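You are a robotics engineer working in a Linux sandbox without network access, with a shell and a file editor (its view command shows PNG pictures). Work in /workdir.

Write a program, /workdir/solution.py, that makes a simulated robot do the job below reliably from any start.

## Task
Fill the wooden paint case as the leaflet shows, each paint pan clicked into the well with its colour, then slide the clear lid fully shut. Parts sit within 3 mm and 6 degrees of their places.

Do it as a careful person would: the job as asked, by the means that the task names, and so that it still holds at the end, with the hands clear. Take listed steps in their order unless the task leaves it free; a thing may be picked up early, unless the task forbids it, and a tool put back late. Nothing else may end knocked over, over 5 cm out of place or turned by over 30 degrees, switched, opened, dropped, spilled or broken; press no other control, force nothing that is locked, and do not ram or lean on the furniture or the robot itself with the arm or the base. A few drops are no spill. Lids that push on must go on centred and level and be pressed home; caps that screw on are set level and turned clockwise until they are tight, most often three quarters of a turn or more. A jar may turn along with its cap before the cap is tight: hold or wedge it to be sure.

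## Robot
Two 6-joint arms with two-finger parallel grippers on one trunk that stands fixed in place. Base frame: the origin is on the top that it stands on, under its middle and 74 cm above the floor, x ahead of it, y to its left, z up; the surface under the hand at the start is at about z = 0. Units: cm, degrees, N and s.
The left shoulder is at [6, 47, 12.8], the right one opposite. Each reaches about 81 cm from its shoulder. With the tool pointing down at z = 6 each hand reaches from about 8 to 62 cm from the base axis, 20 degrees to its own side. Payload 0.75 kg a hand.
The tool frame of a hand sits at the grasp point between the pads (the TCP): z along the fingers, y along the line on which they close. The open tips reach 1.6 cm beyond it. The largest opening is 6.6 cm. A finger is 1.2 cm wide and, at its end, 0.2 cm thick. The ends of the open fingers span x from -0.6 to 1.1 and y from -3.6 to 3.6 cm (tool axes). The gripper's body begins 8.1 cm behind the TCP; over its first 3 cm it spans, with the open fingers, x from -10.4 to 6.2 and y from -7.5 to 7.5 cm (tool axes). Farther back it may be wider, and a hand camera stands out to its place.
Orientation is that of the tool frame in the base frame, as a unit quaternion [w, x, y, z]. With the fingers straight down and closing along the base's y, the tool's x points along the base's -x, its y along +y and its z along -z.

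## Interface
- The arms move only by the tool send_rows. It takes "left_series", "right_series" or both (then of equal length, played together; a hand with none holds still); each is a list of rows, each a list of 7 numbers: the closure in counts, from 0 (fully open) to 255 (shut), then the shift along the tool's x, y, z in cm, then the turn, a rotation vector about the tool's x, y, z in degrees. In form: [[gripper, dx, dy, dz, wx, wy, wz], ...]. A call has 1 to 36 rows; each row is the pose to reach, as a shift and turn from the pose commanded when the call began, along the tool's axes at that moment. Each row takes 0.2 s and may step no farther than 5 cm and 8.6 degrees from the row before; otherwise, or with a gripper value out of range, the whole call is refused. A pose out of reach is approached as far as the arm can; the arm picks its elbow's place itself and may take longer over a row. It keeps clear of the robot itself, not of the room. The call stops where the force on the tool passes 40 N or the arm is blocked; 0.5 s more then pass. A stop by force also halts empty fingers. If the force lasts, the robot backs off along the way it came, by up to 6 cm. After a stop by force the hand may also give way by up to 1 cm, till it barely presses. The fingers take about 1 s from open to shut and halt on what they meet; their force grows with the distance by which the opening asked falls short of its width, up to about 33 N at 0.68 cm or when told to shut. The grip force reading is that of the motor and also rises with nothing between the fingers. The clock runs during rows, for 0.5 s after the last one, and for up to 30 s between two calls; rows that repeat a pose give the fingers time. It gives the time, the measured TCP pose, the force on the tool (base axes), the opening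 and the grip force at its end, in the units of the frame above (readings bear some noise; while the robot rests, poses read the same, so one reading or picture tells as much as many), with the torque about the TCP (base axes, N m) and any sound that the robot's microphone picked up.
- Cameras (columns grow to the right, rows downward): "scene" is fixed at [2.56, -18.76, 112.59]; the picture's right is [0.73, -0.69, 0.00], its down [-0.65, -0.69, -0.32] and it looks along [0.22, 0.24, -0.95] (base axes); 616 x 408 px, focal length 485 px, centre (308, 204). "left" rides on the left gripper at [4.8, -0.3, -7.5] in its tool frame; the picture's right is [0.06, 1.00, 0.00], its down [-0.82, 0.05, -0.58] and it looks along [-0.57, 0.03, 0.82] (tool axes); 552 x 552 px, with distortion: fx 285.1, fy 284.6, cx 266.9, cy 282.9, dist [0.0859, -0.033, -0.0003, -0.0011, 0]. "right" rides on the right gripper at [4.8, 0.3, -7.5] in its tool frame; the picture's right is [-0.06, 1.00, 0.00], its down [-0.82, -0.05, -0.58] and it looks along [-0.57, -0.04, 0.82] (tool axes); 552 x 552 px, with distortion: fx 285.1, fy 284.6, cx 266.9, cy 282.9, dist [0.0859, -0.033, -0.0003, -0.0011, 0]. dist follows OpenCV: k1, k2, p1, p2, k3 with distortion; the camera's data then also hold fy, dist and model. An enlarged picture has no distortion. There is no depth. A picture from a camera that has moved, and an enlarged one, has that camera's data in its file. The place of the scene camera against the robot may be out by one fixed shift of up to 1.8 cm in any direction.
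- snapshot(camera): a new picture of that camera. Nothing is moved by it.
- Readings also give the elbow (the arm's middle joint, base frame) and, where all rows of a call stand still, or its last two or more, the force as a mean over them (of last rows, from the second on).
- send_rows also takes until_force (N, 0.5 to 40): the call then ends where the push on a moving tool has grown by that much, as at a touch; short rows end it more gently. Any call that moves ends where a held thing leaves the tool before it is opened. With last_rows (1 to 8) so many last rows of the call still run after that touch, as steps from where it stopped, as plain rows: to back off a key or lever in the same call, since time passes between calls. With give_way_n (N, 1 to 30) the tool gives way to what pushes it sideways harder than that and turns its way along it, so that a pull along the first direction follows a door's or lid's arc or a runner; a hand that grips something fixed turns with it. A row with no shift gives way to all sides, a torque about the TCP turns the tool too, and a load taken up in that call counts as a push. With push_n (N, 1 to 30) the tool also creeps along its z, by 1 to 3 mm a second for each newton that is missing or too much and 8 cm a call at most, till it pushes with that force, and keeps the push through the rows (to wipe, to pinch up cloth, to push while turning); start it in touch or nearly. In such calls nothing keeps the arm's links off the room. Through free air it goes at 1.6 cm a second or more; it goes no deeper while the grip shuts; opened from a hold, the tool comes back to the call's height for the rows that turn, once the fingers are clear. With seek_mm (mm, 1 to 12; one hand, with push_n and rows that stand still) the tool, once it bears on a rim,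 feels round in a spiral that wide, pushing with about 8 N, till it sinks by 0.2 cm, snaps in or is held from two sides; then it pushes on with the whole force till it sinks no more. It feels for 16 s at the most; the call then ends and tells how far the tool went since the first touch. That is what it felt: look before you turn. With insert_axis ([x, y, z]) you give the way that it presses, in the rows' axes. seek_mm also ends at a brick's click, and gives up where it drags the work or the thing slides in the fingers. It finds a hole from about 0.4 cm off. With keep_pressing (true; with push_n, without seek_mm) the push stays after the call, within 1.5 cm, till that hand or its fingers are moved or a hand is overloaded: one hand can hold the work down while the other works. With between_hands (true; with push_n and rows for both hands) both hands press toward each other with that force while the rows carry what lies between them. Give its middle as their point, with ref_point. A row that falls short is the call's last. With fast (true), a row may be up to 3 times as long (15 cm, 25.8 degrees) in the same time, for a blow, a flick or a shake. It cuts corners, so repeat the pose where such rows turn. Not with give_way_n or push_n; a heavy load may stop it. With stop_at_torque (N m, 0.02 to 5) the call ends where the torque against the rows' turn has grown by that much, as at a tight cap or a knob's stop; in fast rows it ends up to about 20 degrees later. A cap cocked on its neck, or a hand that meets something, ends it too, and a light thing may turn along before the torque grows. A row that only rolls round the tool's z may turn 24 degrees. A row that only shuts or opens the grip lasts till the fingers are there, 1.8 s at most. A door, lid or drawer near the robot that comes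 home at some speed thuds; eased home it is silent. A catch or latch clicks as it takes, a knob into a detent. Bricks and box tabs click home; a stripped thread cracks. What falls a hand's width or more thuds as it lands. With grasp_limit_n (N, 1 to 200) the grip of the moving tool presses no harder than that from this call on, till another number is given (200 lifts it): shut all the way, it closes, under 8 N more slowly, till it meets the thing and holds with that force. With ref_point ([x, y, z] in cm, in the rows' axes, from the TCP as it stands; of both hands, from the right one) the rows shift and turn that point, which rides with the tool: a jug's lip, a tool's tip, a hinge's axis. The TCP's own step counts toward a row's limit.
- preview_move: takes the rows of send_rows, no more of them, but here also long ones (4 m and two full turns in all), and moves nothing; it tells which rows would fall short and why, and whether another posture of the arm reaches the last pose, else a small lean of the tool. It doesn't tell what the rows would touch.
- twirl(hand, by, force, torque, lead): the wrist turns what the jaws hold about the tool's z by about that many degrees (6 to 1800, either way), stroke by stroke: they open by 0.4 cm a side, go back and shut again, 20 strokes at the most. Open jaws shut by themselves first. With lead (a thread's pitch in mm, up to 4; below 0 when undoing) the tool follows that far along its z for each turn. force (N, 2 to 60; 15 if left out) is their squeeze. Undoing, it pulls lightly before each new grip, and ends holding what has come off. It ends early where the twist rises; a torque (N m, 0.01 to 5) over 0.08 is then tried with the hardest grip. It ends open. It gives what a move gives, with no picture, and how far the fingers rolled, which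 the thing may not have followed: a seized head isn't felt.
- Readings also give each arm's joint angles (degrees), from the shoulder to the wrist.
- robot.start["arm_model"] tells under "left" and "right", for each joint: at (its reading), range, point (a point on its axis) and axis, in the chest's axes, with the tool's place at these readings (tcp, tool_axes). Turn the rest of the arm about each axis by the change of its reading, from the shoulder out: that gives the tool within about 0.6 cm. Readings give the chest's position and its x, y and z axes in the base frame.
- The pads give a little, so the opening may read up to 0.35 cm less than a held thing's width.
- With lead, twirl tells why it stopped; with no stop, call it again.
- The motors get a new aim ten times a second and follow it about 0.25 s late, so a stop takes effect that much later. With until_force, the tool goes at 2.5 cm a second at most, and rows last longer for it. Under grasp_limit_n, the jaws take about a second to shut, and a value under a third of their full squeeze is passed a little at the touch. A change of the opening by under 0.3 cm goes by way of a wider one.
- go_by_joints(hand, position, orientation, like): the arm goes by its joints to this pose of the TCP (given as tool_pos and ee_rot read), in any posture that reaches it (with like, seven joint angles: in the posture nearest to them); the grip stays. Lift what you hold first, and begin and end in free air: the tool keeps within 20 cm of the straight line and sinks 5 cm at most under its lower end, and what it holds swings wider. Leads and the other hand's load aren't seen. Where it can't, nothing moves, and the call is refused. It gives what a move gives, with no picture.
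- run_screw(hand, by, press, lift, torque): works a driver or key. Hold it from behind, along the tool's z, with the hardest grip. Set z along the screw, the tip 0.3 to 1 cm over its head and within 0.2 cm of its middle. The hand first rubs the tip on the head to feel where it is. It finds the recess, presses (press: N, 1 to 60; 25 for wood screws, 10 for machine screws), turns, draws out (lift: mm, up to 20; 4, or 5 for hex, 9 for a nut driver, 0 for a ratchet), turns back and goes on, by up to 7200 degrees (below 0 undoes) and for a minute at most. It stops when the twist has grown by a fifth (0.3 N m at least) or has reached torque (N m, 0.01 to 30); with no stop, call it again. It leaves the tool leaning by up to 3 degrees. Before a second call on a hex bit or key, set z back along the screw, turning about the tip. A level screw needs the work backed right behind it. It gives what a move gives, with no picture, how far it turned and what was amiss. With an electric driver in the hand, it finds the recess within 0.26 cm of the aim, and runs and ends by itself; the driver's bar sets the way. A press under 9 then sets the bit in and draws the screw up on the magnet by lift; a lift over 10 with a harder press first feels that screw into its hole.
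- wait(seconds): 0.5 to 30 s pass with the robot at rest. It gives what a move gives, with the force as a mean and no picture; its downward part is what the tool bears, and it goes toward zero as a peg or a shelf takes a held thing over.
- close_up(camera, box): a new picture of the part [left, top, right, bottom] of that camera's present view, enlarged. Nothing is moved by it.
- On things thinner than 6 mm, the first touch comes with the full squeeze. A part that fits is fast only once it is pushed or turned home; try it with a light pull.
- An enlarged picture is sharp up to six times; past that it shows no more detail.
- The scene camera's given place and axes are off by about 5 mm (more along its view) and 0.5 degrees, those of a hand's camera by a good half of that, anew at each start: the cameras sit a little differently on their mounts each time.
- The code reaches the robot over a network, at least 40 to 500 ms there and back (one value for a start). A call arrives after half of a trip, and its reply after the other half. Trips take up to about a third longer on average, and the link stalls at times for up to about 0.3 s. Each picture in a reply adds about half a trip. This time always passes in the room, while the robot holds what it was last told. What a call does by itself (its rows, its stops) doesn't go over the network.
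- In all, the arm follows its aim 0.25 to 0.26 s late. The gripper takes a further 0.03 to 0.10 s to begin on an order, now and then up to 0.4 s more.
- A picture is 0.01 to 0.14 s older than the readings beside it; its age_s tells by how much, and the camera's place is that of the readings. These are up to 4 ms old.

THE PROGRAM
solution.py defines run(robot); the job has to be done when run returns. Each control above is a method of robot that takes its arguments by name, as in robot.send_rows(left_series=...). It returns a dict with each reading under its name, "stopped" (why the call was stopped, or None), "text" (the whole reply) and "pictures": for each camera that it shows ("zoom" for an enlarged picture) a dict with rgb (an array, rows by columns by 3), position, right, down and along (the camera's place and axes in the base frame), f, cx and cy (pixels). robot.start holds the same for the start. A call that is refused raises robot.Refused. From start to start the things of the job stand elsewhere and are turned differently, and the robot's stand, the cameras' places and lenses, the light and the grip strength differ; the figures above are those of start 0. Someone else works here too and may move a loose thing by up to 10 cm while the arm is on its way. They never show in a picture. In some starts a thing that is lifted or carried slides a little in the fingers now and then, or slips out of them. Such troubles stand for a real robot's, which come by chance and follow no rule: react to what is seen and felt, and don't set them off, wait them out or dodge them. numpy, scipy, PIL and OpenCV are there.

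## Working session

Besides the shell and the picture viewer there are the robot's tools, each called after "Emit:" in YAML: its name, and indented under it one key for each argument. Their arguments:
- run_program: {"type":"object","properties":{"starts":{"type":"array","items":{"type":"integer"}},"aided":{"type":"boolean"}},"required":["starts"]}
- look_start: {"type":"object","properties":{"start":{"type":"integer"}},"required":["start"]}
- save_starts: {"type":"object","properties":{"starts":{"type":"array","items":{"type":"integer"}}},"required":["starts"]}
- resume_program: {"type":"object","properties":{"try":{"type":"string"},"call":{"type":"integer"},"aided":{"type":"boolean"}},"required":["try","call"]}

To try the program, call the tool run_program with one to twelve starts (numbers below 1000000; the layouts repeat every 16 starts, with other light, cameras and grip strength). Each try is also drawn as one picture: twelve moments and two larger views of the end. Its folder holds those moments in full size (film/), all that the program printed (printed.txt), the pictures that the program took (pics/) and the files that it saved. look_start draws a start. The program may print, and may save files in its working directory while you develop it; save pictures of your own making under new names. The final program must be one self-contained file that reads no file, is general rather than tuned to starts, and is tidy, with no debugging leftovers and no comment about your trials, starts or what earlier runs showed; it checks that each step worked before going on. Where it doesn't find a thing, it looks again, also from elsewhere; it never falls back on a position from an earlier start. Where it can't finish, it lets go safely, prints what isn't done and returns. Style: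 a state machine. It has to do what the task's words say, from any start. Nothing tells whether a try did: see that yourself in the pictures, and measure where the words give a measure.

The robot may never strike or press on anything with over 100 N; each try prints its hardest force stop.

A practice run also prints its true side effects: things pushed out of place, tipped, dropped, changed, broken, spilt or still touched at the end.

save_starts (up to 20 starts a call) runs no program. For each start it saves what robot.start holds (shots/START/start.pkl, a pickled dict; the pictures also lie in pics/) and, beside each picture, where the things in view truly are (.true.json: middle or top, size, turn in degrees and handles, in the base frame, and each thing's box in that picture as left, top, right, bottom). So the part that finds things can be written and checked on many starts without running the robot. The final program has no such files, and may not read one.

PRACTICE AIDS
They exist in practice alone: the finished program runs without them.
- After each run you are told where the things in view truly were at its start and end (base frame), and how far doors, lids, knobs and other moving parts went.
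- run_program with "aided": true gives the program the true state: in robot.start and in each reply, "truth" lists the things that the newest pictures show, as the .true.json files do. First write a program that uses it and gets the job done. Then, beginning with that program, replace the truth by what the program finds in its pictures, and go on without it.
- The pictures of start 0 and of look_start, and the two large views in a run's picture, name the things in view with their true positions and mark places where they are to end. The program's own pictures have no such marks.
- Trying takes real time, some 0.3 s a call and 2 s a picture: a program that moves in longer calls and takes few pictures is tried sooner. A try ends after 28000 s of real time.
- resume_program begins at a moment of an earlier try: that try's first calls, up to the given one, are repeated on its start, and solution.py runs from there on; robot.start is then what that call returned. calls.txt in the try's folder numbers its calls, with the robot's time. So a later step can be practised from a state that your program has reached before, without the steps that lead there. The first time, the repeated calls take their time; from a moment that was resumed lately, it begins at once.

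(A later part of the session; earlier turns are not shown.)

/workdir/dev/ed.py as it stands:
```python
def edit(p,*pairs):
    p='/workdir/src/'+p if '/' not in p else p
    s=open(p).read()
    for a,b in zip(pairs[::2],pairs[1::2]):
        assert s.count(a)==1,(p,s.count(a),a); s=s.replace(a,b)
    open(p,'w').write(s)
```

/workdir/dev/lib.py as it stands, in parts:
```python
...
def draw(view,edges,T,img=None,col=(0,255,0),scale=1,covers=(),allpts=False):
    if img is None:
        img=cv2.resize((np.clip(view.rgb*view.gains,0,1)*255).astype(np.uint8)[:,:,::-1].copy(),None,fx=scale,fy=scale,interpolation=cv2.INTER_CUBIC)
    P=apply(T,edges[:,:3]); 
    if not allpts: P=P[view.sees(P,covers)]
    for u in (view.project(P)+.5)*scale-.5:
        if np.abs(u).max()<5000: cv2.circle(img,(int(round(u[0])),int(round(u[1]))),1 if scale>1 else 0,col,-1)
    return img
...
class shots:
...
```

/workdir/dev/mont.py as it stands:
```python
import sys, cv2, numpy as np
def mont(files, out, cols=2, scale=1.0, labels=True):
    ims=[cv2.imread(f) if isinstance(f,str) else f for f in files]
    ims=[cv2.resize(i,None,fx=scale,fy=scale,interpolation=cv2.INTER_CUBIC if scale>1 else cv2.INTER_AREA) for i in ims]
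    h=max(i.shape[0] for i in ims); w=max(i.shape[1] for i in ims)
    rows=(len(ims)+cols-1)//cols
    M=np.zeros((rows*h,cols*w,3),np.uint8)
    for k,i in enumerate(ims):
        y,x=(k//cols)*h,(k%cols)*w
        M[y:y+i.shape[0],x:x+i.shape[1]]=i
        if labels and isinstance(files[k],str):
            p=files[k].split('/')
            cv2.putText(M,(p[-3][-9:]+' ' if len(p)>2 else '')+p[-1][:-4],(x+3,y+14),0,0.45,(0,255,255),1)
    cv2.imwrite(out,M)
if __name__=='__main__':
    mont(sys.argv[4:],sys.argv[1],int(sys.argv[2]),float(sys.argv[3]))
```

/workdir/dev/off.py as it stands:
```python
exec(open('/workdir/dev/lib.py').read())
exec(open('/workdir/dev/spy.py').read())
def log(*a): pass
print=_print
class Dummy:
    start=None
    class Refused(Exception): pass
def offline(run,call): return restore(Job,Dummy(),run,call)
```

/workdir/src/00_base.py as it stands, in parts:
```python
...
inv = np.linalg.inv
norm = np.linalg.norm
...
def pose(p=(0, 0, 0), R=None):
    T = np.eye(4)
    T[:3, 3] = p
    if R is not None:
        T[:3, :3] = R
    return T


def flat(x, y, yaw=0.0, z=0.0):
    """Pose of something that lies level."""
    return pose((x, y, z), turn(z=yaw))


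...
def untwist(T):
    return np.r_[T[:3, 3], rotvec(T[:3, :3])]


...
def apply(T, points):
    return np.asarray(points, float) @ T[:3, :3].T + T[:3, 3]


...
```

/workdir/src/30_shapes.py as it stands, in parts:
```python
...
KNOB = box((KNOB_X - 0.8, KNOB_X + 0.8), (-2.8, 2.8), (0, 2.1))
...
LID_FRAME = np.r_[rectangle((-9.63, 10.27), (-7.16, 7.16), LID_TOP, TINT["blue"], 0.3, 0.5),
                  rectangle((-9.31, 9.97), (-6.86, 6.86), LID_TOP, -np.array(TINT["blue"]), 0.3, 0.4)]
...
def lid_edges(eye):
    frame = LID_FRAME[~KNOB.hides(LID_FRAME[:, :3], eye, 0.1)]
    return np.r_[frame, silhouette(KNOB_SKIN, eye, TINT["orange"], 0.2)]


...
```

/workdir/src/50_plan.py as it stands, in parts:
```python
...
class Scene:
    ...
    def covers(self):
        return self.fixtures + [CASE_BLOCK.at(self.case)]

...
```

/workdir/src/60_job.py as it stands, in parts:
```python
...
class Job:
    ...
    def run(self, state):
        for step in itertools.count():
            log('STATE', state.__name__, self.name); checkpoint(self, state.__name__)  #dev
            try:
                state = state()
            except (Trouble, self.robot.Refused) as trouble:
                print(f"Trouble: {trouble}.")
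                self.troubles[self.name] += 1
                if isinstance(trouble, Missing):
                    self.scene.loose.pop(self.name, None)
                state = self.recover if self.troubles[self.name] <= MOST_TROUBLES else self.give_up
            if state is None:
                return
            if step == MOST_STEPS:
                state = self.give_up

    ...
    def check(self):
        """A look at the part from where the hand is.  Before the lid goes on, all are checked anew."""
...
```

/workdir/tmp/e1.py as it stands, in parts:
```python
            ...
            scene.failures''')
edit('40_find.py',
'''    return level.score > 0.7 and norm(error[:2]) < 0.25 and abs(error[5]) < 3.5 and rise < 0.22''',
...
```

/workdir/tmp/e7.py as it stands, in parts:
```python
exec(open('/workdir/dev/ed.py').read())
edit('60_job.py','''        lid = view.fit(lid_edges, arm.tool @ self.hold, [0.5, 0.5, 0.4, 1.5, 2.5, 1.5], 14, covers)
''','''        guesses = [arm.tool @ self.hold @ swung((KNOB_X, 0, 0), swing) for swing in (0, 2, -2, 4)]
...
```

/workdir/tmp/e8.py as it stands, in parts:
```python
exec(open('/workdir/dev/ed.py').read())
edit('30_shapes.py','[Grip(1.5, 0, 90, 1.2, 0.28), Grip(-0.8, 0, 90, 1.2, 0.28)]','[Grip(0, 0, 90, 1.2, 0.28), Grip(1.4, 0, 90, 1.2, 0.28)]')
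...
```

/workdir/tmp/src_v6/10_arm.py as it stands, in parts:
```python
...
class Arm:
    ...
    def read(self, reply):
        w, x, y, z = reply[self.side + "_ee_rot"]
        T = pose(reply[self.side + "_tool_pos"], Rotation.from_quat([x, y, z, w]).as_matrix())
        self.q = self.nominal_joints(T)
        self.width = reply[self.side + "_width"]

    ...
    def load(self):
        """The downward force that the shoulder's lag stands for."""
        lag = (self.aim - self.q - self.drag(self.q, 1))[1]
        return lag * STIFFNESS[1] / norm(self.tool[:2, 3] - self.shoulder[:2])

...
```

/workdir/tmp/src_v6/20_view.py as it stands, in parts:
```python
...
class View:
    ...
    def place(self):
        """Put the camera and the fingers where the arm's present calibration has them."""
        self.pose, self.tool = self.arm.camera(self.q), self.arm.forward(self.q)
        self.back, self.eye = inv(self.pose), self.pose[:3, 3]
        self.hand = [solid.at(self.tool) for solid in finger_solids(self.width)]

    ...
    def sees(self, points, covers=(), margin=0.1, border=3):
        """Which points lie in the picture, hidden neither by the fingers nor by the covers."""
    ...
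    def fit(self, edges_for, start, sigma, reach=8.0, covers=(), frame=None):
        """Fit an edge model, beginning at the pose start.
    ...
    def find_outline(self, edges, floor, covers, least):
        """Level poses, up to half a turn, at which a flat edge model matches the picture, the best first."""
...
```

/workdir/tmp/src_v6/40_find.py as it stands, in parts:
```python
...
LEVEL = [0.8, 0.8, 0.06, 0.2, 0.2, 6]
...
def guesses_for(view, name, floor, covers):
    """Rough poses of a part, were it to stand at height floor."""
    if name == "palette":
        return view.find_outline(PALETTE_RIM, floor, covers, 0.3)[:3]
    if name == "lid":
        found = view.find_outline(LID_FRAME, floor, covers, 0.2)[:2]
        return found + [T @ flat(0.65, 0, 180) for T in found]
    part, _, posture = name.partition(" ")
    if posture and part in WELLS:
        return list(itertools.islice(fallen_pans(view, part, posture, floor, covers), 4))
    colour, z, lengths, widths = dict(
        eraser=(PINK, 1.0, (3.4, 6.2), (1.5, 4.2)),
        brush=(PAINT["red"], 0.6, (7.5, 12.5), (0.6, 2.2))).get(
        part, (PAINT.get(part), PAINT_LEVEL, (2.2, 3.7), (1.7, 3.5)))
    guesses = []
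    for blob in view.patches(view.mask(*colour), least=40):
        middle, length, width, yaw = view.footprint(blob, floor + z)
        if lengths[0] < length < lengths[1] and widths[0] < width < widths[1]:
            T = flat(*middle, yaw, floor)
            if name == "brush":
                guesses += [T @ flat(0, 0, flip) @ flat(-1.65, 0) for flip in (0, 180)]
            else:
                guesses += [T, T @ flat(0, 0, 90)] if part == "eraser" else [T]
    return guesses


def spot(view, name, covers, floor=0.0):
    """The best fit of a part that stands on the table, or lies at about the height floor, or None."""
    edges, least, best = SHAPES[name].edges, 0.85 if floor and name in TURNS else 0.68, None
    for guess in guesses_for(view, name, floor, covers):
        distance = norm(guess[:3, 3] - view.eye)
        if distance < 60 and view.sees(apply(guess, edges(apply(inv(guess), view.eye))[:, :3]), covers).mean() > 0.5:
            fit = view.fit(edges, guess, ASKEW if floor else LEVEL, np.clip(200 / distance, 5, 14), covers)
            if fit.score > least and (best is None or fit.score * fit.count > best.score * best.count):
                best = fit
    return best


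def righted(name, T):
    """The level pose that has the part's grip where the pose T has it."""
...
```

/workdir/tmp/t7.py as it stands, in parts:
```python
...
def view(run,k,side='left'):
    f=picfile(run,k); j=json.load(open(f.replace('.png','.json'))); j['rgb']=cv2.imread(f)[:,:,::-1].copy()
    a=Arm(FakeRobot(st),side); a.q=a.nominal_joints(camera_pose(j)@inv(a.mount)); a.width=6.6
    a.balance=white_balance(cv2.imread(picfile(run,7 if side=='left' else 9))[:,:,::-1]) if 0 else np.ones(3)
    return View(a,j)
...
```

```bash
cd /workdir && sed -n 215,320p runs/029_start46/log.txt | cut -c1-170 | grep -v "line \["; echo; sed -n 245,297p runs/029_start29/log.txt | cut -c1-170
```

```text
378/251 plan purple left 0.67 [13.38 -7.9   2.35] pitch 0 width 3.2 5.2 spot False
381/252 STATE grasp purple
381/253 part [ 0.08  0.01  0.07  0.   -0.03 -0.  ] 1.0 48
384/255    lower [ 0.07  0.02  0.62 -0.13  0.06 -0.06] 1.8
385/256    lower [0.06 0.02 0.24 0.04 0.06 0.26] 1.2
386/257    lower [-0.01 -0.07 -0.01 -0.12 -0.1  -0.07] 2.0
387/258 grasped [-0.06 -0.06 -0.02 -0.05 -0.02  0.1 ] 3.06
389/259 STATE carry purple
392/261 held [ 0.05  0.   -0.2   0.82  0.26 -0.  ] 1.0 42 1
392/261 case (array([-0.04, -0.02, -0.03, -0.11,  0.11,  0.04]), np.float64(0.91), 375)
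392/261 STATE insert purple
393/263 held [ 0.01 -0.   -0.03  0.37  0.26  0.  ] 1.0 42 1
393/263 case (array([-0.01,  0.01,  0.02, -0.08,  0.13, -0.02]), np.float64(0.88), 307)
393/263    lower [-0.07  0.17  0.52 -0.21  0.64  0.35] 4.3
395/264    lower [-0.03  0.03 -0.13  0.26  0.09 -0.07] 0.8
396/266    lower [ 0.06  0.07  0.36  0.1   0.06 -0.24] 0.8
397/267    lower [-0.01 -0.06  0.18 -0.06  0.02 -0.24] 2.3
398/268    >> ['heard: snap']
398/268    lower [-0.03 -0.03 -0.02  0.1   0.06  0.08] 2.5
398/268 left 0 -0.020326988881488983 [-0.03 -0.03 -0.02  0.1   0.06  0.08]
399/269    >> ['heard: pop']
399/269 STATE press purple
404/273    >> ['heard: snap']
404/273 pressed [-0.02  0.21 -0.07  0.27  0.32 -0.11] 5.375314551397382 ['heard: snap', 'heard: pop', 'heard: snap']
406/274 pressed [-0.03  0.21 -0.08  0.21  0.22 -0.12] 10.772239061162061 ['heard: snap', 'heard: pop', 'heard: snap']
407/275 STATE check purple
410/278 case (array([ 0.02, -0.02, -0.02, -0.15,  0.05, -0.02]), np.float64(0.93), 634)
410/279    truth purple [-0.04 -0.13  2.5 ] yaw -1.0 tilt 0 [1.7, 3.2] case [37.1, -5.6, 2.2] -75.0 0
410/279 seated purple [-0.02  0.01 -0.   -0.01  0.02  0.  ] 1.0 48 rise 0.0
410/279 STATE choose purple
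410/279 STATE revisit blue
419/282 case (array([ 0.11,  0.04, -0.03,  0.14,  0.01,  0.01]), np.float64(0.85), 393)
419/282 STATE press blue
425/286 pressed [ 0.07  0.08  0.05 -0.41  0.31 -0.03] 0.9895642356343393 []
426/287 pressed [ 0.08  0.08  0.05 -0.78  0.5   0.03] 6.887180574718665 []
427/288 pressed [ 0.07  0.08  0.05 -0.93  0.54 -0.02] 13.643790233732984 []
428/289 pressed [ 0.07  0.07  0.05 -0.93  0.54 -0.02] 20.03957950597921 []
429/290 STATE check blue
433/293 case (array([ 0.02,  0.02,  0.  ,  0.2 , -0.09, -0.03]), np.float64(0.88), 460)
433/294    truth blue [ 0.06 -0.04  2.5 ] yaw -2.0 tilt 0 [1.7, 3.2] case [37.1, -5.6, 2.2] -75.0 0
433/294 seated blue [ 0.01 -0.   -0.01 -0.02 -0.01  0.  ] 1.0 48 rise 0.0
433/294 STATE choose blue
433/294 STATE revisit green
435/296 case (array([-0.01,  0.03, -0.03,  0.15, -0.  ,  0.1 ]), np.float64(0.94), 530)
435/296 STATE press green
440/300 pressed [ 0.07  0.02  0.03  0.03  0.07 -0.17] 5.859891338401271 []
442/301 pressed [ 0.07  0.02  0.03  0.03  0.07 -0.17] 9.935379154570104 []
443/302 pressed [ 0.07  0.01  0.03  0.03  0.07 -0.17] 15.045589904511266 []
444/303 pressed [ 0.07  0.01  0.03  0.03  0.07 -0.17] 19.870743830973385 []
445/304 STATE check green
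449/307 case (array([-0.  , -0.02, -0.04,  0.14, -0.02, -0.01]), np.float64(0.93), 585)
449/308    truth green [ 0.03 -0.03  2.5 ] yaw 4.0 tilt 0 [1.7, 3.2] case [37.1, -5.6, 2.2] -75.0 0
449/308 seated green [ 0.   -0.01 -0.01 -0.02 -0.02  0.  ] 1.0 48 rise 0.0
449/308 STATE choose green
449/308 STATE revisit orange
452/310 case (array([-0.02,  0.01, -0.  , -0.09, -0.07, -0.05]), np.float64(0.9), 282)
452/310 STATE press orange
458/314 pressed [ 0.02 -0.05  0.14  0.03  0.67 -0.44] 5.2676707001785905 []
460/315 pressed [ 0.03 -0.06  0.13  0.23  1.17 -0.77] 9.110360057006503 []
460/316 pressed [ 0.04 -0.08  0.13  0.85  2.06 -1.29] 14.818033925256593 []
462/317 pressed [ 0.05 -0.11  0.11  1.72  3.11 -2.14] 20.264956222878205 []
463/318 STATE check orange
467/321 case (array([ 0.01,  0.01,  0.02, -0.12, -0.06,  0.  ]), np.float64(0.93), 320)
467/322    truth orange [-0.05 -0.04  2.5 ] yaw -1.0 tilt 0 [1.7, 3.2] case [37.1, -5.6, 2.2] -75.0 0
467/322 seated orange [-0.   -0.03 -0.01 -0.05  0.    0.  ] 1.0 48 rise 0.0
467/322 STATE choose orange
467/322 STATE revisit purple
476/325 case (array([-0.13, -0.09, -0.02, -0.13,  0.12, -0.11]), np.float64(0.92), 526)
476/325 STATE press purple
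482/329 pressed [ 0.01 -0.03 -0.04  0.2   0.01  0.03] 4.133516009402448 []
483/330 pressed [ 0.01 -0.04 -0.05  0.2   0.01  0.03] 9.726160063013728 []
484/331 pressed [ 0.01 -0.04 -0.05  0.01 -0.13  0.03] 16.912684812304832 []
485/332 pressed [-0.   -0.05 -0.05  0.01 -0.13  0.03] 19.832973257341507 []
486/333 STATE check purple
490/336 case (array([ 0.01,  0.02, -0.03, -0.17,  0.19,  0.1 ]), np.float64(0.91), 570)
490/337    truth purple [-0.04 -0.13  2.5 ] yaw -1.0 tilt 0 [1.7, 3.2] case [37.1, -5.6, 2.2] -75.0 0
490/337 seated purple [-0.02  0.01 -0.    0.01  0.01  0.  ] 1.0 48 rise 0.0
490/337 STATE choose purple
490/337 STATE revisit red
499/340 case (array([ 0.12,  0.04, -0.03,  0.  , -0.08,  0.01]), np.float64(0.98), 297)
499/340 STATE press red
504/344 pressed [ 0.03  0.01  0.15 -0.04  0.1   0.11] 5.4349461441255285 []
506/345 pressed [ 0.03  0.01  0.15 -0.04  0.1   0.11] 9.986356973194829 []
507/346 pressed [ 0.03  0.    0.14 -0.04  0.1   0.11] 15.0468499971646 []
508/347 pressed [ 0.02  0.    0.15 -0.07  0.22 -0.03] 19.44251589772887 []
509/348 STATE check red
512/351 case (array([-0.02,  0.04,  0.  ,  0.09,  0.09,  0.08]), np.float64(0.99), 336)
512/352    truth red [-0.08 -0.03  2.5 ] yaw -3.0 tilt 0 [1.7, 3.2] case [37.1, -5.6, 2.2] -75.0 0
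512/352 seated red [ 0.01 -0.01 -0.01 -0.05 -0.02  0.  ] 1.0 48 rise 0.0
512/352 STATE choose red
512/352 STATE revisit yellow
521/355 case (array([-0.12, -0.16, -0.06, -0.01,  0.17, -0.06]), np.float64(0.88), 248)
521/355 STATE press yellow
527/359 pressed [-0.02  0.04 -0.02  0.21  0.17 -0.18] 5.04522267668027 []
528/360 pressed [-0.03  0.05 -0.03  0.32  0.18 -0.18] 9.25701535357401 []
529/361 pressed [-0.03  0.04 -0.03  0.11  0.04 -0.19] 17.078959676715506 []
530/362 pressed [-0.04  0.04 -0.04 -0.01  0.03 -0.19] 20.851034353194112 []
532/363 STATE check yellow
535/366 case (array([-0.01,  0.02, -0.02, -0.09,  0.11, -0.08]), np.float64(0.89), 292)
535/367    truth yellow [-0.05 -0.15  2.5 ] yaw -7.0 tilt 0 [1.7, 3.2] case [37.1, -5.6, 2.2] -75.0 0
535/367 seated yellow [ 0.01 -0.01 -0.   -0.02  0.    0.  ] 1.0 48 rise 0.0
535/367 STATE choose yellow
535/367 STATE approach palette
535/367 plan palette right 0.41 [ 23.36 -36.48   2.2 ] pitch 0 width 0.3 2.3 spot False

388/276 STATE grasp palette
388/277 part [ 0.04 -0.01 -0.07 -0.03 -0.08  0.01] 0.82 170
391/279    lower [-0.07  0.    0.52 -0.04 -0.01  0.05] 0.8
392/280    lower [-0.02  0.09  0.07  0.37  0.06 -0.04] -0.3
393/281 grasped [-0.04  0.15 -0.11  0.61  0.14 -0.05] 0.18
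395/282 STATE carry palette
400/284 held [-0.03  0.01 -0.01  0.39 -4.09 -0.05] 0.93 71 1
400/284 case (array([ 0.08, -0.04,  0.03, -0.01, -0.01,  0.08]), np.float64(0.95), 183)
400/284 STATE insert palette
402/286 held [ 0.    0.   -0.01 -0.3  -0.27 -0.1 ] 0.95 72 1
402/286 case (array([ 0.02, -0.04,  0.  ,  0.05, -0.04, -0.  ]), np.float64(0.88), 125)
402/286    lower [-0.09  0.02  0.56  0.48 -0.19 -0.1 ] -0.6
403/287    lower [-0.01  0.01  0.12  0.14  0.59  0.46] -2.8
404/288    lower [ 0.21 -0.09  0.13  0.12 -0.11 -0.12] -1.1
404/289    lower [ 0.05 -0.17  0.1   0.24 -0.09 -0.23] -0.3
405/290    lower [-0.21 -0.1  -0.01  0.28  0.6   0.01] 0.7
405/290    line [-0.26 -0.02  0.    0.69  0.9   0.01] 0.44
406/291    line [-0.02  0.04  0.    0.88  0.24 -0.1 ] 0.46
407/292    lower [ 0.05 -0.04  0.38  0.79  0.18 -0.18] -0.5
408/293    lower [ 0.02 -0.02  0.24  0.76  0.52 -0.07] 1.1
408/294    lower [ 0.03 -0.02  0.24  0.63  0.62  0.04] 3.6
409/295    lower [ 0.05 -0.02  0.23  0.63  0.62  0.04] 5.8
410/296    lower [ 0.09 -0.03  0.22  0.64  0.51  0.04] 8.1
410/296 left 0 0.22052861184281491 [ 0.09 -0.03  0.22  0.64  0.51  0.04]
411/298 held [-0.   -0.    0.01  0.44 -0.53 -0.14] 0.92 71 1
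411/298 case (array([ 0.01,  0.  ,  0.  , -0.05,  0.03, -0.06]), np.float64(0.88), 121)
411/298    lower [-0.06  0.05  0.19 -0.09 -0.28  0.26] -16.8
412/299    lower [-0.15 -0.03  0.1  -0.33 -0.08  0.25] -0.1
413/300    lower [-0.07  0.02 -0.1  -0.09  0.05 -0.19] -1.9
413/300    line [-0.12  0.08  0.    0.23  0.29 -0.19] 0.35
414/301    line [ 0.    0.02  0.   -0.04 -0.05 -0.2 ] 0.4
415/302    lower [ 0.15 -0.2   0.71 -0.61 -0.57 -0.33] 3.3
416/303    lower [ 0.16 -0.2   0.7  -0.39 -0.43 -0.2 ] 4.4
416/304    lower [ 0.15 -0.2   0.66 -0.41 -0.43  0.02] 7.1
416/304 left 1 0.6632529861201477 [ 0.15 -0.2   0.66 -0.41 -0.43  0.02]
417/306 held [ 0.    0.   -0.02 -0.65 -1.18  0.17] 0.92 71 1
417/306 case (array([-0.02,  0.  , -0.02, -0.19,  0.02, -0.04]), np.float64(0.89), 120)
417/306    lower [-0.08 -0.05  0.15  0.96 -0.87 -0.02] -17.4
418/307    lower [ 0.03 -0.05  0.1  -0.04 -0.05  0.04] -0.1
418/307    line [-0.03  0.04  0.    0.45  0.33  0.04] 0.55
419/308    lower [-0.07  0.06  0.28  0.61  0.47 -0.03] 1.1
420/309    lower [-0.06  0.06  0.27  0.61  0.46 -0.03] 3.9
421/310    lower [-0.    0.01  0.25  0.5   0.45 -0.04] 5.9
422/311    lower [-0.   -0.04  0.21  0.49  0.46  0.08] 7.5
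422/311 left 2 0.2065325471664572 [-0.   -0.04  0.21  0.49  0.46  0.08]
423/312 STATE check palette
426/315 case (array([-0.  ,  0.01,  0.01, -0.12,  0.1 ,  0.09]), np.float64(0.97), 274)
426/316    truth palette [0.05 0.04 2.5 ] yaw 0.0 tilt 0 [1.7, 3.2] case [30.4, 4.8, 2.2] 8.0 0
426/316 seated palette [ 0.   -0.02 -0.01 -0.   -0.08 -0.14] 0.98 176 rise -0.0
426/316 STATE choose palette
426/316 STATE approach eraser
426/316 plan case left 0.03 [19.09  5.05  4.3 ] pitch 0 width 1.0 2.4 spot [26.22  4.96  0.    0.    0.    8.33]
431/317 STATE take_case eraser
```

```bash
cd /workdir && cat src/20_view.py; cat dev/build.sh
```

```text
# ---------------------------------------------------------------------------------------------
# Pictures and edge fitting
# ---------------------------------------------------------------------------------------------

TABLE_TINT = np.array([1.07, 1.0, 0.82])
PAINT = dict(red=(2, 9, 0.6), orange=(22, 8, 0.66), yellow=(44, 8, 0.66),
             green=(131, 30, 0.36), blue=(222, 18, 0.45), purple=(277, 22, 0.36))
PINK = (350, 14, 0.3)

# What grows across an edge, toward its inside, as weights on red, green and blue.
BRIGHT, DARK, WHITE, ANY = (0.34, 0.33, 0.33), (-0.34, -0.33, -0.33), (0, 0, 1), (0, 0, 0)
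TINT = dict(red=(1, -0.5, -0.5), orange=(1, 0, -1), yellow=(0.5, 0.5, -1),
            green=(-0.8, 1, -0.2), blue=(-0.8, -0.2, 1), purple=(0.3, -1, 0.7))

Blob = namedtuple("Blob", "colour pixel outline")
Fit = namedtuple("Fit", "pose score count weight")


def camera_pose(picture):
    u, _, v = np.linalg.svd(np.array([picture["right"], picture["down"], picture["along"]]).T)
    return pose(picture["position"], u @ v)


def segment(a, b, inward, contrast, spacing=0.4):
    """Samples along a straight edge: place, direction, way to the inside, contrast."""
    a, b = np.array(a, float), np.array(b, float)
    n = max(2, round(norm(b - a) / spacing))
    places = a + ((np.arange(n) + 0.7) / (n + 0.4))[:, None] * (b - a)
    return np.c_[places, np.tile(np.r_[(b - a) / norm(b - a), inward, contrast], (n, 1))]


def rectangle(xs, ys, z, contrast, spacing=0.4, corner=0.0):
    edges = []
    for k, s in ((0, 1), (1, -1)):
        edges.append(segment((xs[0] + corner, ys[k], z), (xs[1] - corner, ys[k], z), (0, s, 0),
                             contrast, spacing))
        edges.append(segment((xs[k], ys[0] + corner, z), (xs[k], ys[1] - corner, z), (s, 0, 0),
                             contrast, spacing))
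    return np.concatenate(edges)


def circle(centre, radius, z, contrast, n=24):
    out = ring(1, 0, n)
    return np.c_[ring(radius, z, n, centre), np.cross(UP, out), -out, np.tile(contrast, (n, 1))]


def silhouette(points, eye, contrast, spacing=0.2):
    """Samples along the outline that a convex cloud of points shows to the eye."""
    middle = points.mean(axis=0)
    along = (middle - eye) / norm(middle - eye)
    across = np.linalg.svd(along[None])[2][1:]
    seen = (points - eye) @ across.T / np.maximum((points - eye) @ along, 0.1)[:, None]
    loop = points[cv2.convexHull(seen.astype(np.float32), returnPoints=False)[:, 0]]
    loop = np.r_[loop, loop[:1]]
    length = np.cumsum(np.r_[0, norm(np.diff(loop, axis=0), axis=1)])
    marks = np.arange(spacing / 2, length[-1], spacing)
    k = np.searchsorted(length, marks) - 1
    direction = (loop[k + 1] - loop[k]) / (length[k + 1] - length[k])[:, None]
    places = loop[k] + direction * (marks - length[k])[:, None]
    return np.c_[places, direction, middle - places, np.tile(contrast, (len(k), 1))]


def moved(T, edges):
    return np.c_[apply(T, edges[:, :3]), edges[:, 3:6] @ T[:3, :3].T, edges[:, 6:9] @ T[:3, :3].T, edges[:, 9:]]


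def white_balance(rgb):
    """Gains that give the table, which fills most of the picture, its usual tint."""
    pixels = rgb[:240:3, ::3].reshape(-1, 3).astype(float)
    light = pixels.max(axis=1)
    plain = pixels[(light > 90) & (light < 250) & (pixels.min(axis=1) > 0.6 * light)]
    return TABLE_TINT / np.median(plain / plain[:, 1:2], axis=0) if len(plain) > 500 else np.ones(3)


class View:
    """A picture of a hand camera, with the joints at which it was taken."""

    def __init__(self, arm, picture):
        self.arm, self.q, self.width = arm, arm.q.copy(), arm.width
        self.rgb, self.gains = picture["rgb"], (arm.balance / 255).astype(np.float32)
        self.focal = np.array([picture["f"], picture.get("fy", picture["f"])], float)
        self.centre = np.array([picture["cx"], picture["cy"]], float) - 0.5
        self.lens = np.array(picture.get("dist", np.zeros(5)), float)
        self.size = np.array(self.rgb.shape[1::-1])
        self.place()

    @property
    @lru_cache(maxsize=1)
    def smooth(self):
        return cv2.GaussianBlur(self.rgb * self.gains, (0, 0), 0.7)

    @property
    @lru_cache(maxsize=1)
    def hsv(self):
        return cv2.cvtColor(self.smooth, cv2.COLOR_RGB2HSV)

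    def place(self):
        """Put the camera and the fingers where the arm's present calibration has them."""
        self.pose, self.tool = self.arm.camera(self.q), self.arm.forward(self.q)
        self.back, self.eye = inv(self.pose), self.pose[:3, 3]
        self.hand = [solid.at(self.tool) for solid in finger_solids(self.width)]

    def from_joints(self, q):
        """What the camera would have in view at other joint angles, with the fingers open."""
        other = copy.copy(self)
        other.q, other.width = q, WIDEST
        other.place()
        return other

    def project(self, points):
        c = apply(self.back, points)
        x, y = (c[:, :2] / np.maximum(c[:, 2:], 1e-3)).T
        k1, k2, p1, p2, k3 = self.lens
        r = np.minimum(x * x + y * y, 2.2)
        gain = 1 + r * (k1 + r * (k2 + r * k3))
        x, y = np.clip(x, -9, 9), np.clip(y, -9, 9)
        bent = np.c_[x * gain + 2 * p1 * x * y + p2 * (r + 2 * x * x),
                     y * gain + 2 * p2 * x * y + p1 * (r + 2 * y * y)]
        return bent * self.focal + self.centre

    def on_plane(self, pixels, z):
        """Where the pixels' rays meet the level plane at height z."""
        plain = ((np.reshape(pixels, (-1, 1, 2)) - self.centre) / self.focal).astype(float)
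        plain = cv2.undistortPoints(plain, np.eye(3), self.lens)[:, 0]
        rays = np.c_[plain, np.ones(len(plain))] @ self.pose[:3, :3].T
        reach = (z - self.eye[2]) / np.minimum(rays[:, 2], -1e-3)
        return self.eye + rays * np.where(reach > 0, reach, 1e4)[:, None]

    def sees(self, points, covers=(), margin=0.1, border=3):
        """Which points lie in the picture, hidden neither by the fingers nor by the covers."""
        pixels = self.project(points)
        seen = np.all((pixels > border) & (pixels < self.size - 1 - border), axis=1)
        for solids, grown in ((self.hand, 0.12), (covers, margin)):
            for solid in solids:
                seen &= ~solid.hides(points, self.eye, grown)
        return seen

    def sample(self, pixels):
        pixels = pixels.astype(np.float32)
        return cv2.remap(self.smooth, pixels[..., 0], pixels[..., 1], cv2.INTER_LINEAR,
                         borderMode=cv2.BORDER_REPLICATE)

    def mask(self, hue, spread, saturation):
        h, s, v = self.hsv.transpose(2, 0, 1)
        return (np.abs(wrap(h - hue)) < spread) & (s > saturation) & (v > 0.13)

    def is_white(self, point):
        """Whether the picture is light and without colour round a point."""
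        pixels = self.project(point + ring(0.4, 0, 6))
        _, saturation, value = cv2.cvtColor(self.sample(pixels[None]), cv2.COLOR_RGB2HSV)[0].T
        return saturation.max() < 0.25 and value.mean() > 0.8 * np.median(self.hsv[::8, ::8, 2])

    @staticmethod
    def patches(mask, colour=None, least=12):
        outlines = cv2.findContours(mask.astype(np.uint8), cv2.RETR_EXTERNAL, cv2.CHAIN_APPROX_NONE)[0]
        blobs = []
        for outline in outlines:
            m = cv2.moments(outline)
            if m["m00"] >= least:
                blobs.append(Blob(colour, np.array([m["m10"], m["m01"]]) / m["m00"], outline[:, 0]))
        return blobs

    def paint_blobs(self, least=12):
        return [blob for colour in PAINT for blob in self.patches(self.mask(*PAINT[colour]), colour, least)]

    def footprint(self, blob, z):
        """Middle, length, width and direction of a blob, were it to lie at height z."""
        points = self.on_plane(blob.outline, z)[:, :2].astype(np.float32)
        middle, (a, b), angle = cv2.minAreaRect(points)
        return np.array(middle), max(a, b), min(a, b), angle if a >= b else angle + 90

    def find_edges(self, pixels, normals, contrast, reach):
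        """Search along the normals for each edge: its distance and whether there is one."""
        steps = np.arange(-reach - 0.5, reach + 0.6, 0.5)
        profile = self.sample(pixels[:, None] + steps[:, None] * normals[:, None])
        slope = (profile[:, 2:] - profile[:, :-2]) / (profile.mean(axis=(1, 2))[:, None, None] + 0.08)
        steps = steps[1:-1]
        signed = np.einsum("nsc,nc->ns", slope, contrast)
        strength = np.where(contrast.any(axis=1)[:, None], signed, norm(slope, axis=2) * 0.6)
        peaks = np.zeros_like(strength)
        inner = strength[:, 1:-1]
        peaks[:, 1:-1] = inner * ((inner >= strength[:, :-2]) & (inner >= strength[:, 2:]))
        k = np.clip((np.sqrt(np.maximum(peaks, 0)) * (1 - 0.5 * (steps / reach) ** 2)).argmax(axis=1),
                    1, len(steps) - 2)
        rows = np.arange(len(k))
        a, b, c = strength[rows, k - 1], strength[rows, k], strength[rows, k + 1]
        fine = np.clip(0.5 * (a - c) / np.minimum(a - 2 * b + c, -1e-9), -0.5, 0.5)
        return steps[k] + 0.5 * fine, peaks[rows, k] > 0.025

    def fit(self, edges_for, start, sigma, reach=8.0, covers=(), frame=None):
        """Fit an edge model, beginning at the pose start.

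        sigma tells how far the pose may be from start, as shift and turn in the given frame.
        The score is the share of the visible samples that have an edge where the model has one.
        """
        frame = start if frame is None else frame
        rest = inv(frame) @ start
        prior = np.diag(1 / np.square(sigma))
        x, T = np.zeros(6), start
        stages = [reach] + [r for r in (14, 9, 6, 4, 2.5) if r < reach] + [2.0, 2.0]
        for stage in stages:
            edges = edges_for(apply(inv(T), self.eye))
            edges = edges[self.sees(apply(T, edges[:, :3]), covers)]
            if len(edges) < 8:
                return Fit(start, 0.0, 0, np.zeros((6, 6)))
            points = edges[:, :3]
            pixels = self.project(apply(T, points))
            along = self.project(apply(T, points + 0.01 * edges[:, 3:6])) - pixels
            inside = self.project(apply(T, points + 0.01 * edges[:, 6:9])) - pixels
            normals = along[:, ::-1] * [-1, 1] / (norm(along, axis=1)[:, None] + 1e-12)
            normals *= np.where((normals * inside).sum(axis=1) < 0, -1, 1)[:, None]
            offset, found = self.find_edges(pixels, normals, edges[:, 9:], stage)
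            slopes = np.array([((self.project(apply(frame @ twist(x + d) @ rest, points)) - pixels)
                                * normals).sum(axis=1) * 1e3 for d in 1e-3 * np.eye(6)]).T
            step = np.zeros(6)
            for scale in (0.7, 0.5, 0.35, 0.25, 0.25):
                weight = found / (1 + ((offset - slopes @ step) / (scale * stage)) ** 2)
                weighted = slopes.T * weight
                step = np.linalg.solve(weighted @ slopes + prior, weighted @ offset - prior @ x)
            x += step
            T = frame @ twist(x) @ rest
        good = found & (np.abs(offset - slopes @ step) < 1.0)
        return Fit(T, good.mean(), int(good.sum()), weighted @ slopes)

    def find_outline(self, edges, floor, covers, least):
        """Level poses, up to half a turn, at which a flat edge model matches the picture, the best first."""
        scale, span, tint = 5.0, min(1.2 * self.eye[2], 40.0), edges[0, 9:]
        middle = self.eye[:2] + 0.3 * self.eye[2] * self.pose[:2, 2]
        axis = np.arange(-span, span, 1 / scale)
        grid = np.dstack([*np.meshgrid(middle[0] + axis, middle[1] + axis),
                          np.full((len(axis),) * 2, floor + edges[0, 2])])
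        coarse = grid[2::4, 2::4]
        seen = self.sees(coarse.reshape(-1, 3), covers).reshape(coarse.shape[:2]).astype(np.float32)
        pixels = self.project(grid.reshape(-1, 3)).reshape(*grid.shape[:2], 2)
        shade = np.log(self.sample(pixels) + 0.03) @ tint.astype(np.float32)
        slopes = np.array(np.gradient(shade)[::-1])
        slopes *= cv2.resize(cv2.erode(seen, None), shade.shape) / (norm(slopes, axis=0) + 0.03)
        half = int(norm(edges[:, :2], axis=1).max() * scale) + 3
        best, yaws = np.zeros((2, *shade.shape), np.float32)
        for yaw in np.linspace(0, 180, int(half * 1.5), endpoint=False):
            R = turn(z=yaw)
            columns, rows = (edges[:, :3] @ R[:2].T * scale + half).round().astype(int).T
            match = 0
            for slope, inward in zip(slopes, R[:2] @ edges[:, 6:9].T * np.sign(edges[:, 9:] @ tint)):
                template = np.zeros((2 * half + 1,) * 2, np.float32)
                np.add.at(template, (rows, columns), inward / len(edges))
                match = match + cv2.filter2D(slope, -1, template, borderType=cv2.BORDER_CONSTANT)
            yaws[match > best] = yaw
            best = np.maximum(best, match)
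        peaks = np.argwhere((best > least) & (best == cv2.dilate(best, np.ones((21, 21)))))
        return [flat(*grid[row, column, :2], yaws[row, column], floor)
                for row, column in sorted(peaks, key=lambda peak: -best[tuple(peak)])]

    def constellation(self, marks, slack):
        """Level poses at which coloured discs (colour, x, y, z, radius) match the paint blobs."""
        blobs = self.paint_blobs(least=5)
        pairs = []
        for k, (colour, x, y, z, radius) in enumerate(marks):
            for blob in (b for b in blobs if b.colour == colour):
                place = self.on_plane(blob.pixel, z)[0]
                size = math.sqrt(cv2.contourArea(blob.outline) / np.pi) + 0.5
                if 0.5 < size * apply(self.back, place)[2] / self.focal[0] / radius < 1.5:
                    pairs.append((k, complex(x, y), complex(*place[:2])))
        if len(pairs) < 3:
            return []
        mark, model, seen = map(np.array, zip(*pairs))
        guesses = {}
        for i, j in itertools.combinations(range(len(pairs)), 2):
            if abs(model[j] - model[i]) < 1:
                continue
            spin = (seen[j] - seen[i]) / (model[j] - model[i])
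            if abs(abs(spin) - 1) > slack:
                continue
            error = np.abs(seen[i] + spin * (model - model[i]) - seen)
            hits = np.flatnonzero(error < 0.3 + 2.5 * slack)
            if len(set(mark[hits])) >= 3:
                a, b = model[hits], seen[hits]
                spin = np.vdot(a - a.mean(), b - b.mean())
                origin = b.mean() - a.mean() * spin / abs(spin)
                guesses[tuple(hits)] = (len(set(mark[hits])),
                                        flat(origin.real, origin.imag, np.angle(spin, deg=True)))
        return sorted(guesses.values(), key=lambda guess: -guess[0])


#!/bin/bash
# usage: build.sh [dev files...]  -> solution.py ; no args: final build (strips #dev lines)
cd /workdir
if [ $# -eq 0 ]; then cat src/*.py | grep -v '#dev$' > solution.py; else cat src/*.py "$@" > solution.py; fi
python3 -c "import ast;ast.parse(open('solution.py').read())"
```

```bash
cd /workdir && sed -n 30,80p dev/lib.py; cat > tmp/t15.py <<'E'
exec(open('/workdir/dev/off.py').read())
S=shots('029_start50'); v=S[375]
job,_=offline('029_start50',372); sc=job.scene
ims=[]
for g in guesses_for(v,'lid',0.0,sc.covers()):
    d=norm(g[:3,3]-v.eye)
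    f=v.fit(lid_edges,g,LEVEL,np.clip(200/d,5,14),sc.covers())
    print(untwist(g)[[0,1,5]],untwist(f.pose)[[0,1,5]],f.score,f.count)
    ims.append(draw(v,lid_edges(apply(inv(f.pose),v.eye)),f.pose))
cv2.imwrite('tmp/a.png',np.hstack(ims))
E
python3 tmp/t15.py
```

```text
        for s,tag,q,w,p in L['shots']: yield st,tag,mkview(arms[s],q,w,p),tr
def rect(v,T,z,xr,yr,res=40,grid=True):
    xs=np.arange(xr[0],xr[1],1/res); ys=np.arange(yr[1],yr[0],-1/res); X,Y=np.meshgrid(xs,ys)
    uv=v.project(apply(T,np.c_[X.ravel(),Y.ravel(),np.full(X.size,z)])).astype(np.float32)
    im=(np.clip(cv2.remap(v.rgb*v.gains,uv[:,0].reshape(X.shape),uv[:,1].reshape(X.shape),cv2.INTER_CUBIC),0,1)*255).astype(np.uint8)[:,:,::-1].copy()
    if grid:
        for x in range(int(np.ceil(xr[0])),int(xr[1])+1):
            cv2.putText(im,str(x),(int((x-xr[0])*res)-6,12),0,.4,(0,0,255),1)
            for y in range(int(np.ceil(yr[0])),int(yr[1])+1): cv2.circle(im,(int((x-xr[0])*res),int((yr[1]-y)*res)),1,(0,0,255),-1)
        for y in range(int(np.ceil(yr[0])),int(yr[1])+1): cv2.putText(im,str(y),(0,int((yr[1]-y)*res)+4),0,.4,(0,0,255),1)
    return im

LONG=dict(palette='mixing palette',brush='paint brush',eraser='eraser',lid='clear sliding lid',case='wooden paint case',leaflet='leaflet',carton='taped stock carton',**{c:c+' paint pan' for c in PAINT})
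def picfile(run,k):
    calls=[int(l.split()[0]) for l in open(f'/workdir/runs/{run}/calls.txt') if 'snapshot' in l]
    files=sorted((f for f in glob.glob(f'/workdir/runs/{run}/pics/*.png') if '/000_' not in f),key=lambda f:int(f.split('/')[-1].split('_')[0]))
    return files[calls.index(k)-len(calls)]
class shots:
    def __init__(s,run):
        s.run=run; s.d={x['call']:x for x in pickle.load(open(f'/workdir/runs/{run}/log.pkl','rb'))['shots']}; s.st=pickle.load(open('/workdir/shots/4/start.pkl','rb'))
    def __iter__(s): return iter(s.d)
    def __getitem__(s,k):
        x=s.d[k]; a=Arm(FakeRobot(s.st),x['side']); a.cal=x['cal']; a.balance=x['balance']; a.mount=x['mount']; a.shoulder=x['shoulder']; a.last_view=None
        p=dict(x['picture'])
        if 'rgb' not in p: p['rgb']=cv2.imread(picfile(s.run,k))[:,:,::-1].copy()
        return mkview(a,x['q'],x['width'],p)
def log(*a): pass
def tile(ims,cols,path='/workdir/tmp/a.png',scale=1):
    ims=list(ims)+[np.zeros_like(ims[0])]*(-len(ims)%cols)
    cv2.imwrite(path,cv2.resize(np.vstack([np.hstack(ims[i:i+cols]) for i in range(0,len(ims),cols)]),None,fx=scale,fy=scale,interpolation=cv2.INTER_AREA))
[ 34.5  -23.36  84.26] [ 34.54 -23.2   84.93] 0.9088235294117647 309
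[ 37.5  -25.16 174.26] [ 37.48 -25.22 174.94] 0.22276029055690072 92
[ 34.56 -22.72 -95.74] [ 34.59 -22.55 -95.07] 0.7232375979112271 277
[ 36.85 -25.1   -5.74] [ 36.83 -25.16  -5.04] 0.3325301204819277 138
```

View /workdir/tmp/a.png

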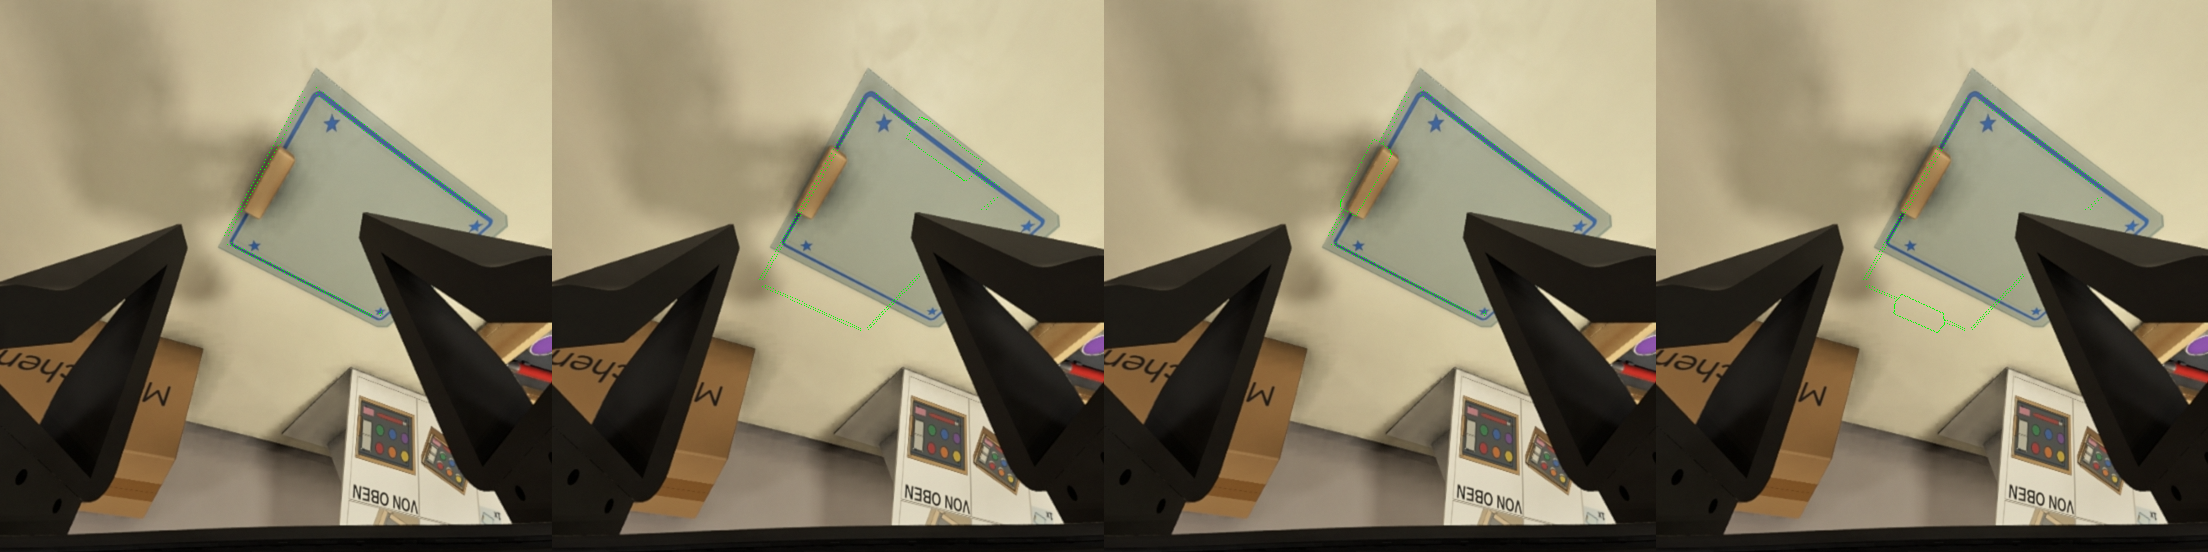

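```bash
cd /workdir && python3 - <<'E'
exec(open('/workdir/dev/ed.py').read())
edit('40_find.py','''        found = view.find_outline(LID_FRAME, floor, covers, 0.2)[:2]
        return found + [T @ flat(0.65, 0, 180) for T in found]
''','''        guesses = [T @ end @ flat(shift, 0) for T in view.find_outline(LID_FRAME, floor, covers, 0.2)[:2]
                   for end in (pose(), flat(0.65, 0, 180)) for shift in (0, -0.7, 0.7)]
        return [T for T in guesses if view.sees(apply(T, KNOB.points), covers).mean() > 0.5]
''')
edit('60_job.py','except (Trouble, self.robot.Refused) as trouble:\n                print(f"Trouble','except (Trouble, self.robot.Refused, ValueError) as trouble:\n                print(f"Trouble')
E
cat > tmp/t16.py <<'E'
exec(open('/workdir/dev/off.py').read())
import os
S=shots('029_start50'); v=S[375]
job,_=offline('029_start50',372); sc=job.scene
f=spot(v,'lid',sc.covers()); print(untwist(f.pose),f.score,f.count)
for d in sorted(glob.glob('/workdir/runs/02[89]_*')):
    run=os.path.basename(d); C=pickle.load(open(d+'/check.pkl','rb'))
    c=[c for c in C if C[c]['state']=='approach'][0]
    job,_=offline(run,c); sc=job.scene; S=shots(run); out=[]; t=time.time()
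    for k in S:
        if k>c: break
        v=S[k]; v.arm.cal=job.arms[v.arm.side=='right'].cal; v.place()
        if v.eye[2]<25: continue
        f=spot(v,'lid',sc.covers())
        if f: e=untwist(inv(sc.loose['lid'])@f.pose); out.append((round(float(norm(e[:2])),1),round(e[5]),round(float(f.score),2),f.count))
    print(run,out,round(time.time()-t))
E
python3 tmp/t16.py
```

```text
[ 34.66 -21.83   0.     0.08  -0.01 -95.04] 0.9037433155080213 338Traceback (most recent call last):
  File "/workdir/tmp/t16.py", line 12, in <module>
    v=S[k]; v.arm.cal=job.arms[v.arm.side=='right'].cal; v.place()
      ~^^^
  File "<string>", line 54, in __getitem__
  File "<string>", line 46, in picfile
ValueError: 0 is not in list
```

```bash
cd /workdir && sed -i 's/        if k>c: break/        if k>c: break\n        if k==0: continue/' tmp/t16.py && python3 tmp/t16.py
```

```text
[ 34.66 -21.83   0.     0.08  -0.01 -95.04] 0.9037433155080213 338
028_start43 [(0.0, 0, 0.92, 345), (0.1, 0, 0.94, 299)] 13
028_start44 [(0.7, 180, 0.71, 232), (0.2, 0, 1.0, 416), (0.3, 0, 0.8, 320)] 13
028_start45 [(0.0, 0, 0.91, 422)] 13
028_start46 [(0.0, 0, 0.92, 397)] 14
028_start47 [(0.7, 180, 0.73, 232), (0.1, 0, 0.87, 273)] 14
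028_start49 [(0.0, 0, 0.99, 464)] 14
028_start50 [(0.1, 0, 0.69, 274), (0.6, 180, 0.7, 201), (0.6, -180, 0.7, 174), (0.2, 0, 0.88, 308), (0.0, 0, 0.98, 242)] 14
028_start51 [(0.0, 0, 0.99, 367)] 13
028_start52 [(0.0, 0, 0.91, 364)] 13
028_start53 [(0.5, 0, 0.77, 360), (0.7, 180, 0.79, 329), (0.3, 0, 1.0, 271)] 13
029_start17 [(0.0, 0, 0.91, 429)] 13
029_start29 [(0.0, 0, 0.92, 421)] 13
029_start31 [(0.7, 180, 0.73, 240), (0.1, 0, 0.82, 258)] 13
029_start44 [(0.7, 180, 0.72, 235), (0.1, 0, 1.0, 400), (0.3, 0, 0.85, 340)] 13
029_start45 [(0.0, 0, 0.92, 429)] 12
029_start46 [(0.0, 0, 0.95, 406)] 13
029_start49 [(0.0, 0, 0.99, 464)] 13
029_start50 [(0.2, 0, 0.7, 270), (0.6, 180, 0.7, 200), (0.6, 180, 0.69, 175), (0.2, 0, 0.86, 302), (0.1, 0, 0.98, 248)] 13
```

```bash
cd /workdir && python3 - <<'E'
exec(open('/workdir/dev/ed.py').read())
edit('40_find.py','''        guesses = [T @ end @ flat(shift, 0) for T in view.find_outline(LID_FRAME, floor, covers, 0.2)[:2]
                   for end in (pose(), flat(0.65, 0, 180)) for shift in (0, -0.7, 0.7)]
        return [T for T in guesses if view.sees(apply(T, KNOB.points), covers).mean() > 0.5]
''','''        return [T @ end @ flat(shift, 0) for T in view.find_outline(LID_FRAME, floor, covers, 0.2)[:2]
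                for end in (pose(), flat(0.65, 0, 180)) for shift in (0, -0.7, 0.7)]
''','''                best = fit
    return best
''','''                best = fit
    if best and name == "lid" and view.sees(apply(best.pose, KNOB.points), covers).mean() < 0.5:
        return None  # only its knob tells which way round the lid lies
    return best
''')
E
python3 tmp/t16.py
```

```text
[ 34.66 -21.83   0.     0.08  -0.01 -95.04] 0.9037433155080213 338
028_start43 [(0.0, 0, 0.92, 345), (0.1, 0, 0.94, 299)] 13
028_start44 [(0.2, 0, 1.0, 416), (0.3, 0, 0.8, 320)] 13
028_start45 [(0.0, 0, 0.91, 422)] 12
028_start46 [(0.1, 0, 0.92, 252), (0.0, 0, 0.92, 397)] 13
028_start47 [(0.1, 0, 0.98, 283), (0.1, 0, 0.87, 273)] 13
028_start49 [(0.0, 0, 0.99, 464)] 13
028_start50 [(0.1, 0, 0.69, 274), (0.6, -180, 0.7, 174), (0.2, 0, 0.88, 308), (0.0, 0, 0.98, 242)] 14
028_start51 [(0.0, 0, 0.99, 367)] 13
028_start52 [(0.7, -180, 0.71, 173), (0.0, 0, 0.91, 364)] 13
028_start53 [(0.5, 0, 0.77, 360), (0.3, 0, 1.0, 271)] 13
029_start17 [(0.0, 0, 0.91, 429)] 13
029_start29 [(0.0, 0, 0.92, 421)] 13
029_start31 [(0.2, 0, 0.96, 286), (0.1, 0, 0.82, 258)] 14
029_start44 [(0.1, 0, 1.0, 400), (0.3, 0, 0.85, 340)] 15
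029_start45 [(0.0, 0, 0.92, 429)] 13
029_start46 [(0.1, 0, 0.92, 250), (0.0, 0, 0.95, 406)] 14
029_start49 [(0.0, 0, 0.99, 464)] 14
029_start50 [(0.2, 0, 0.7, 270), (0.6, 180, 0.69, 175), (0.2, 0, 0.86, 302), (0.1, 0, 0.98, 248)] 14
```

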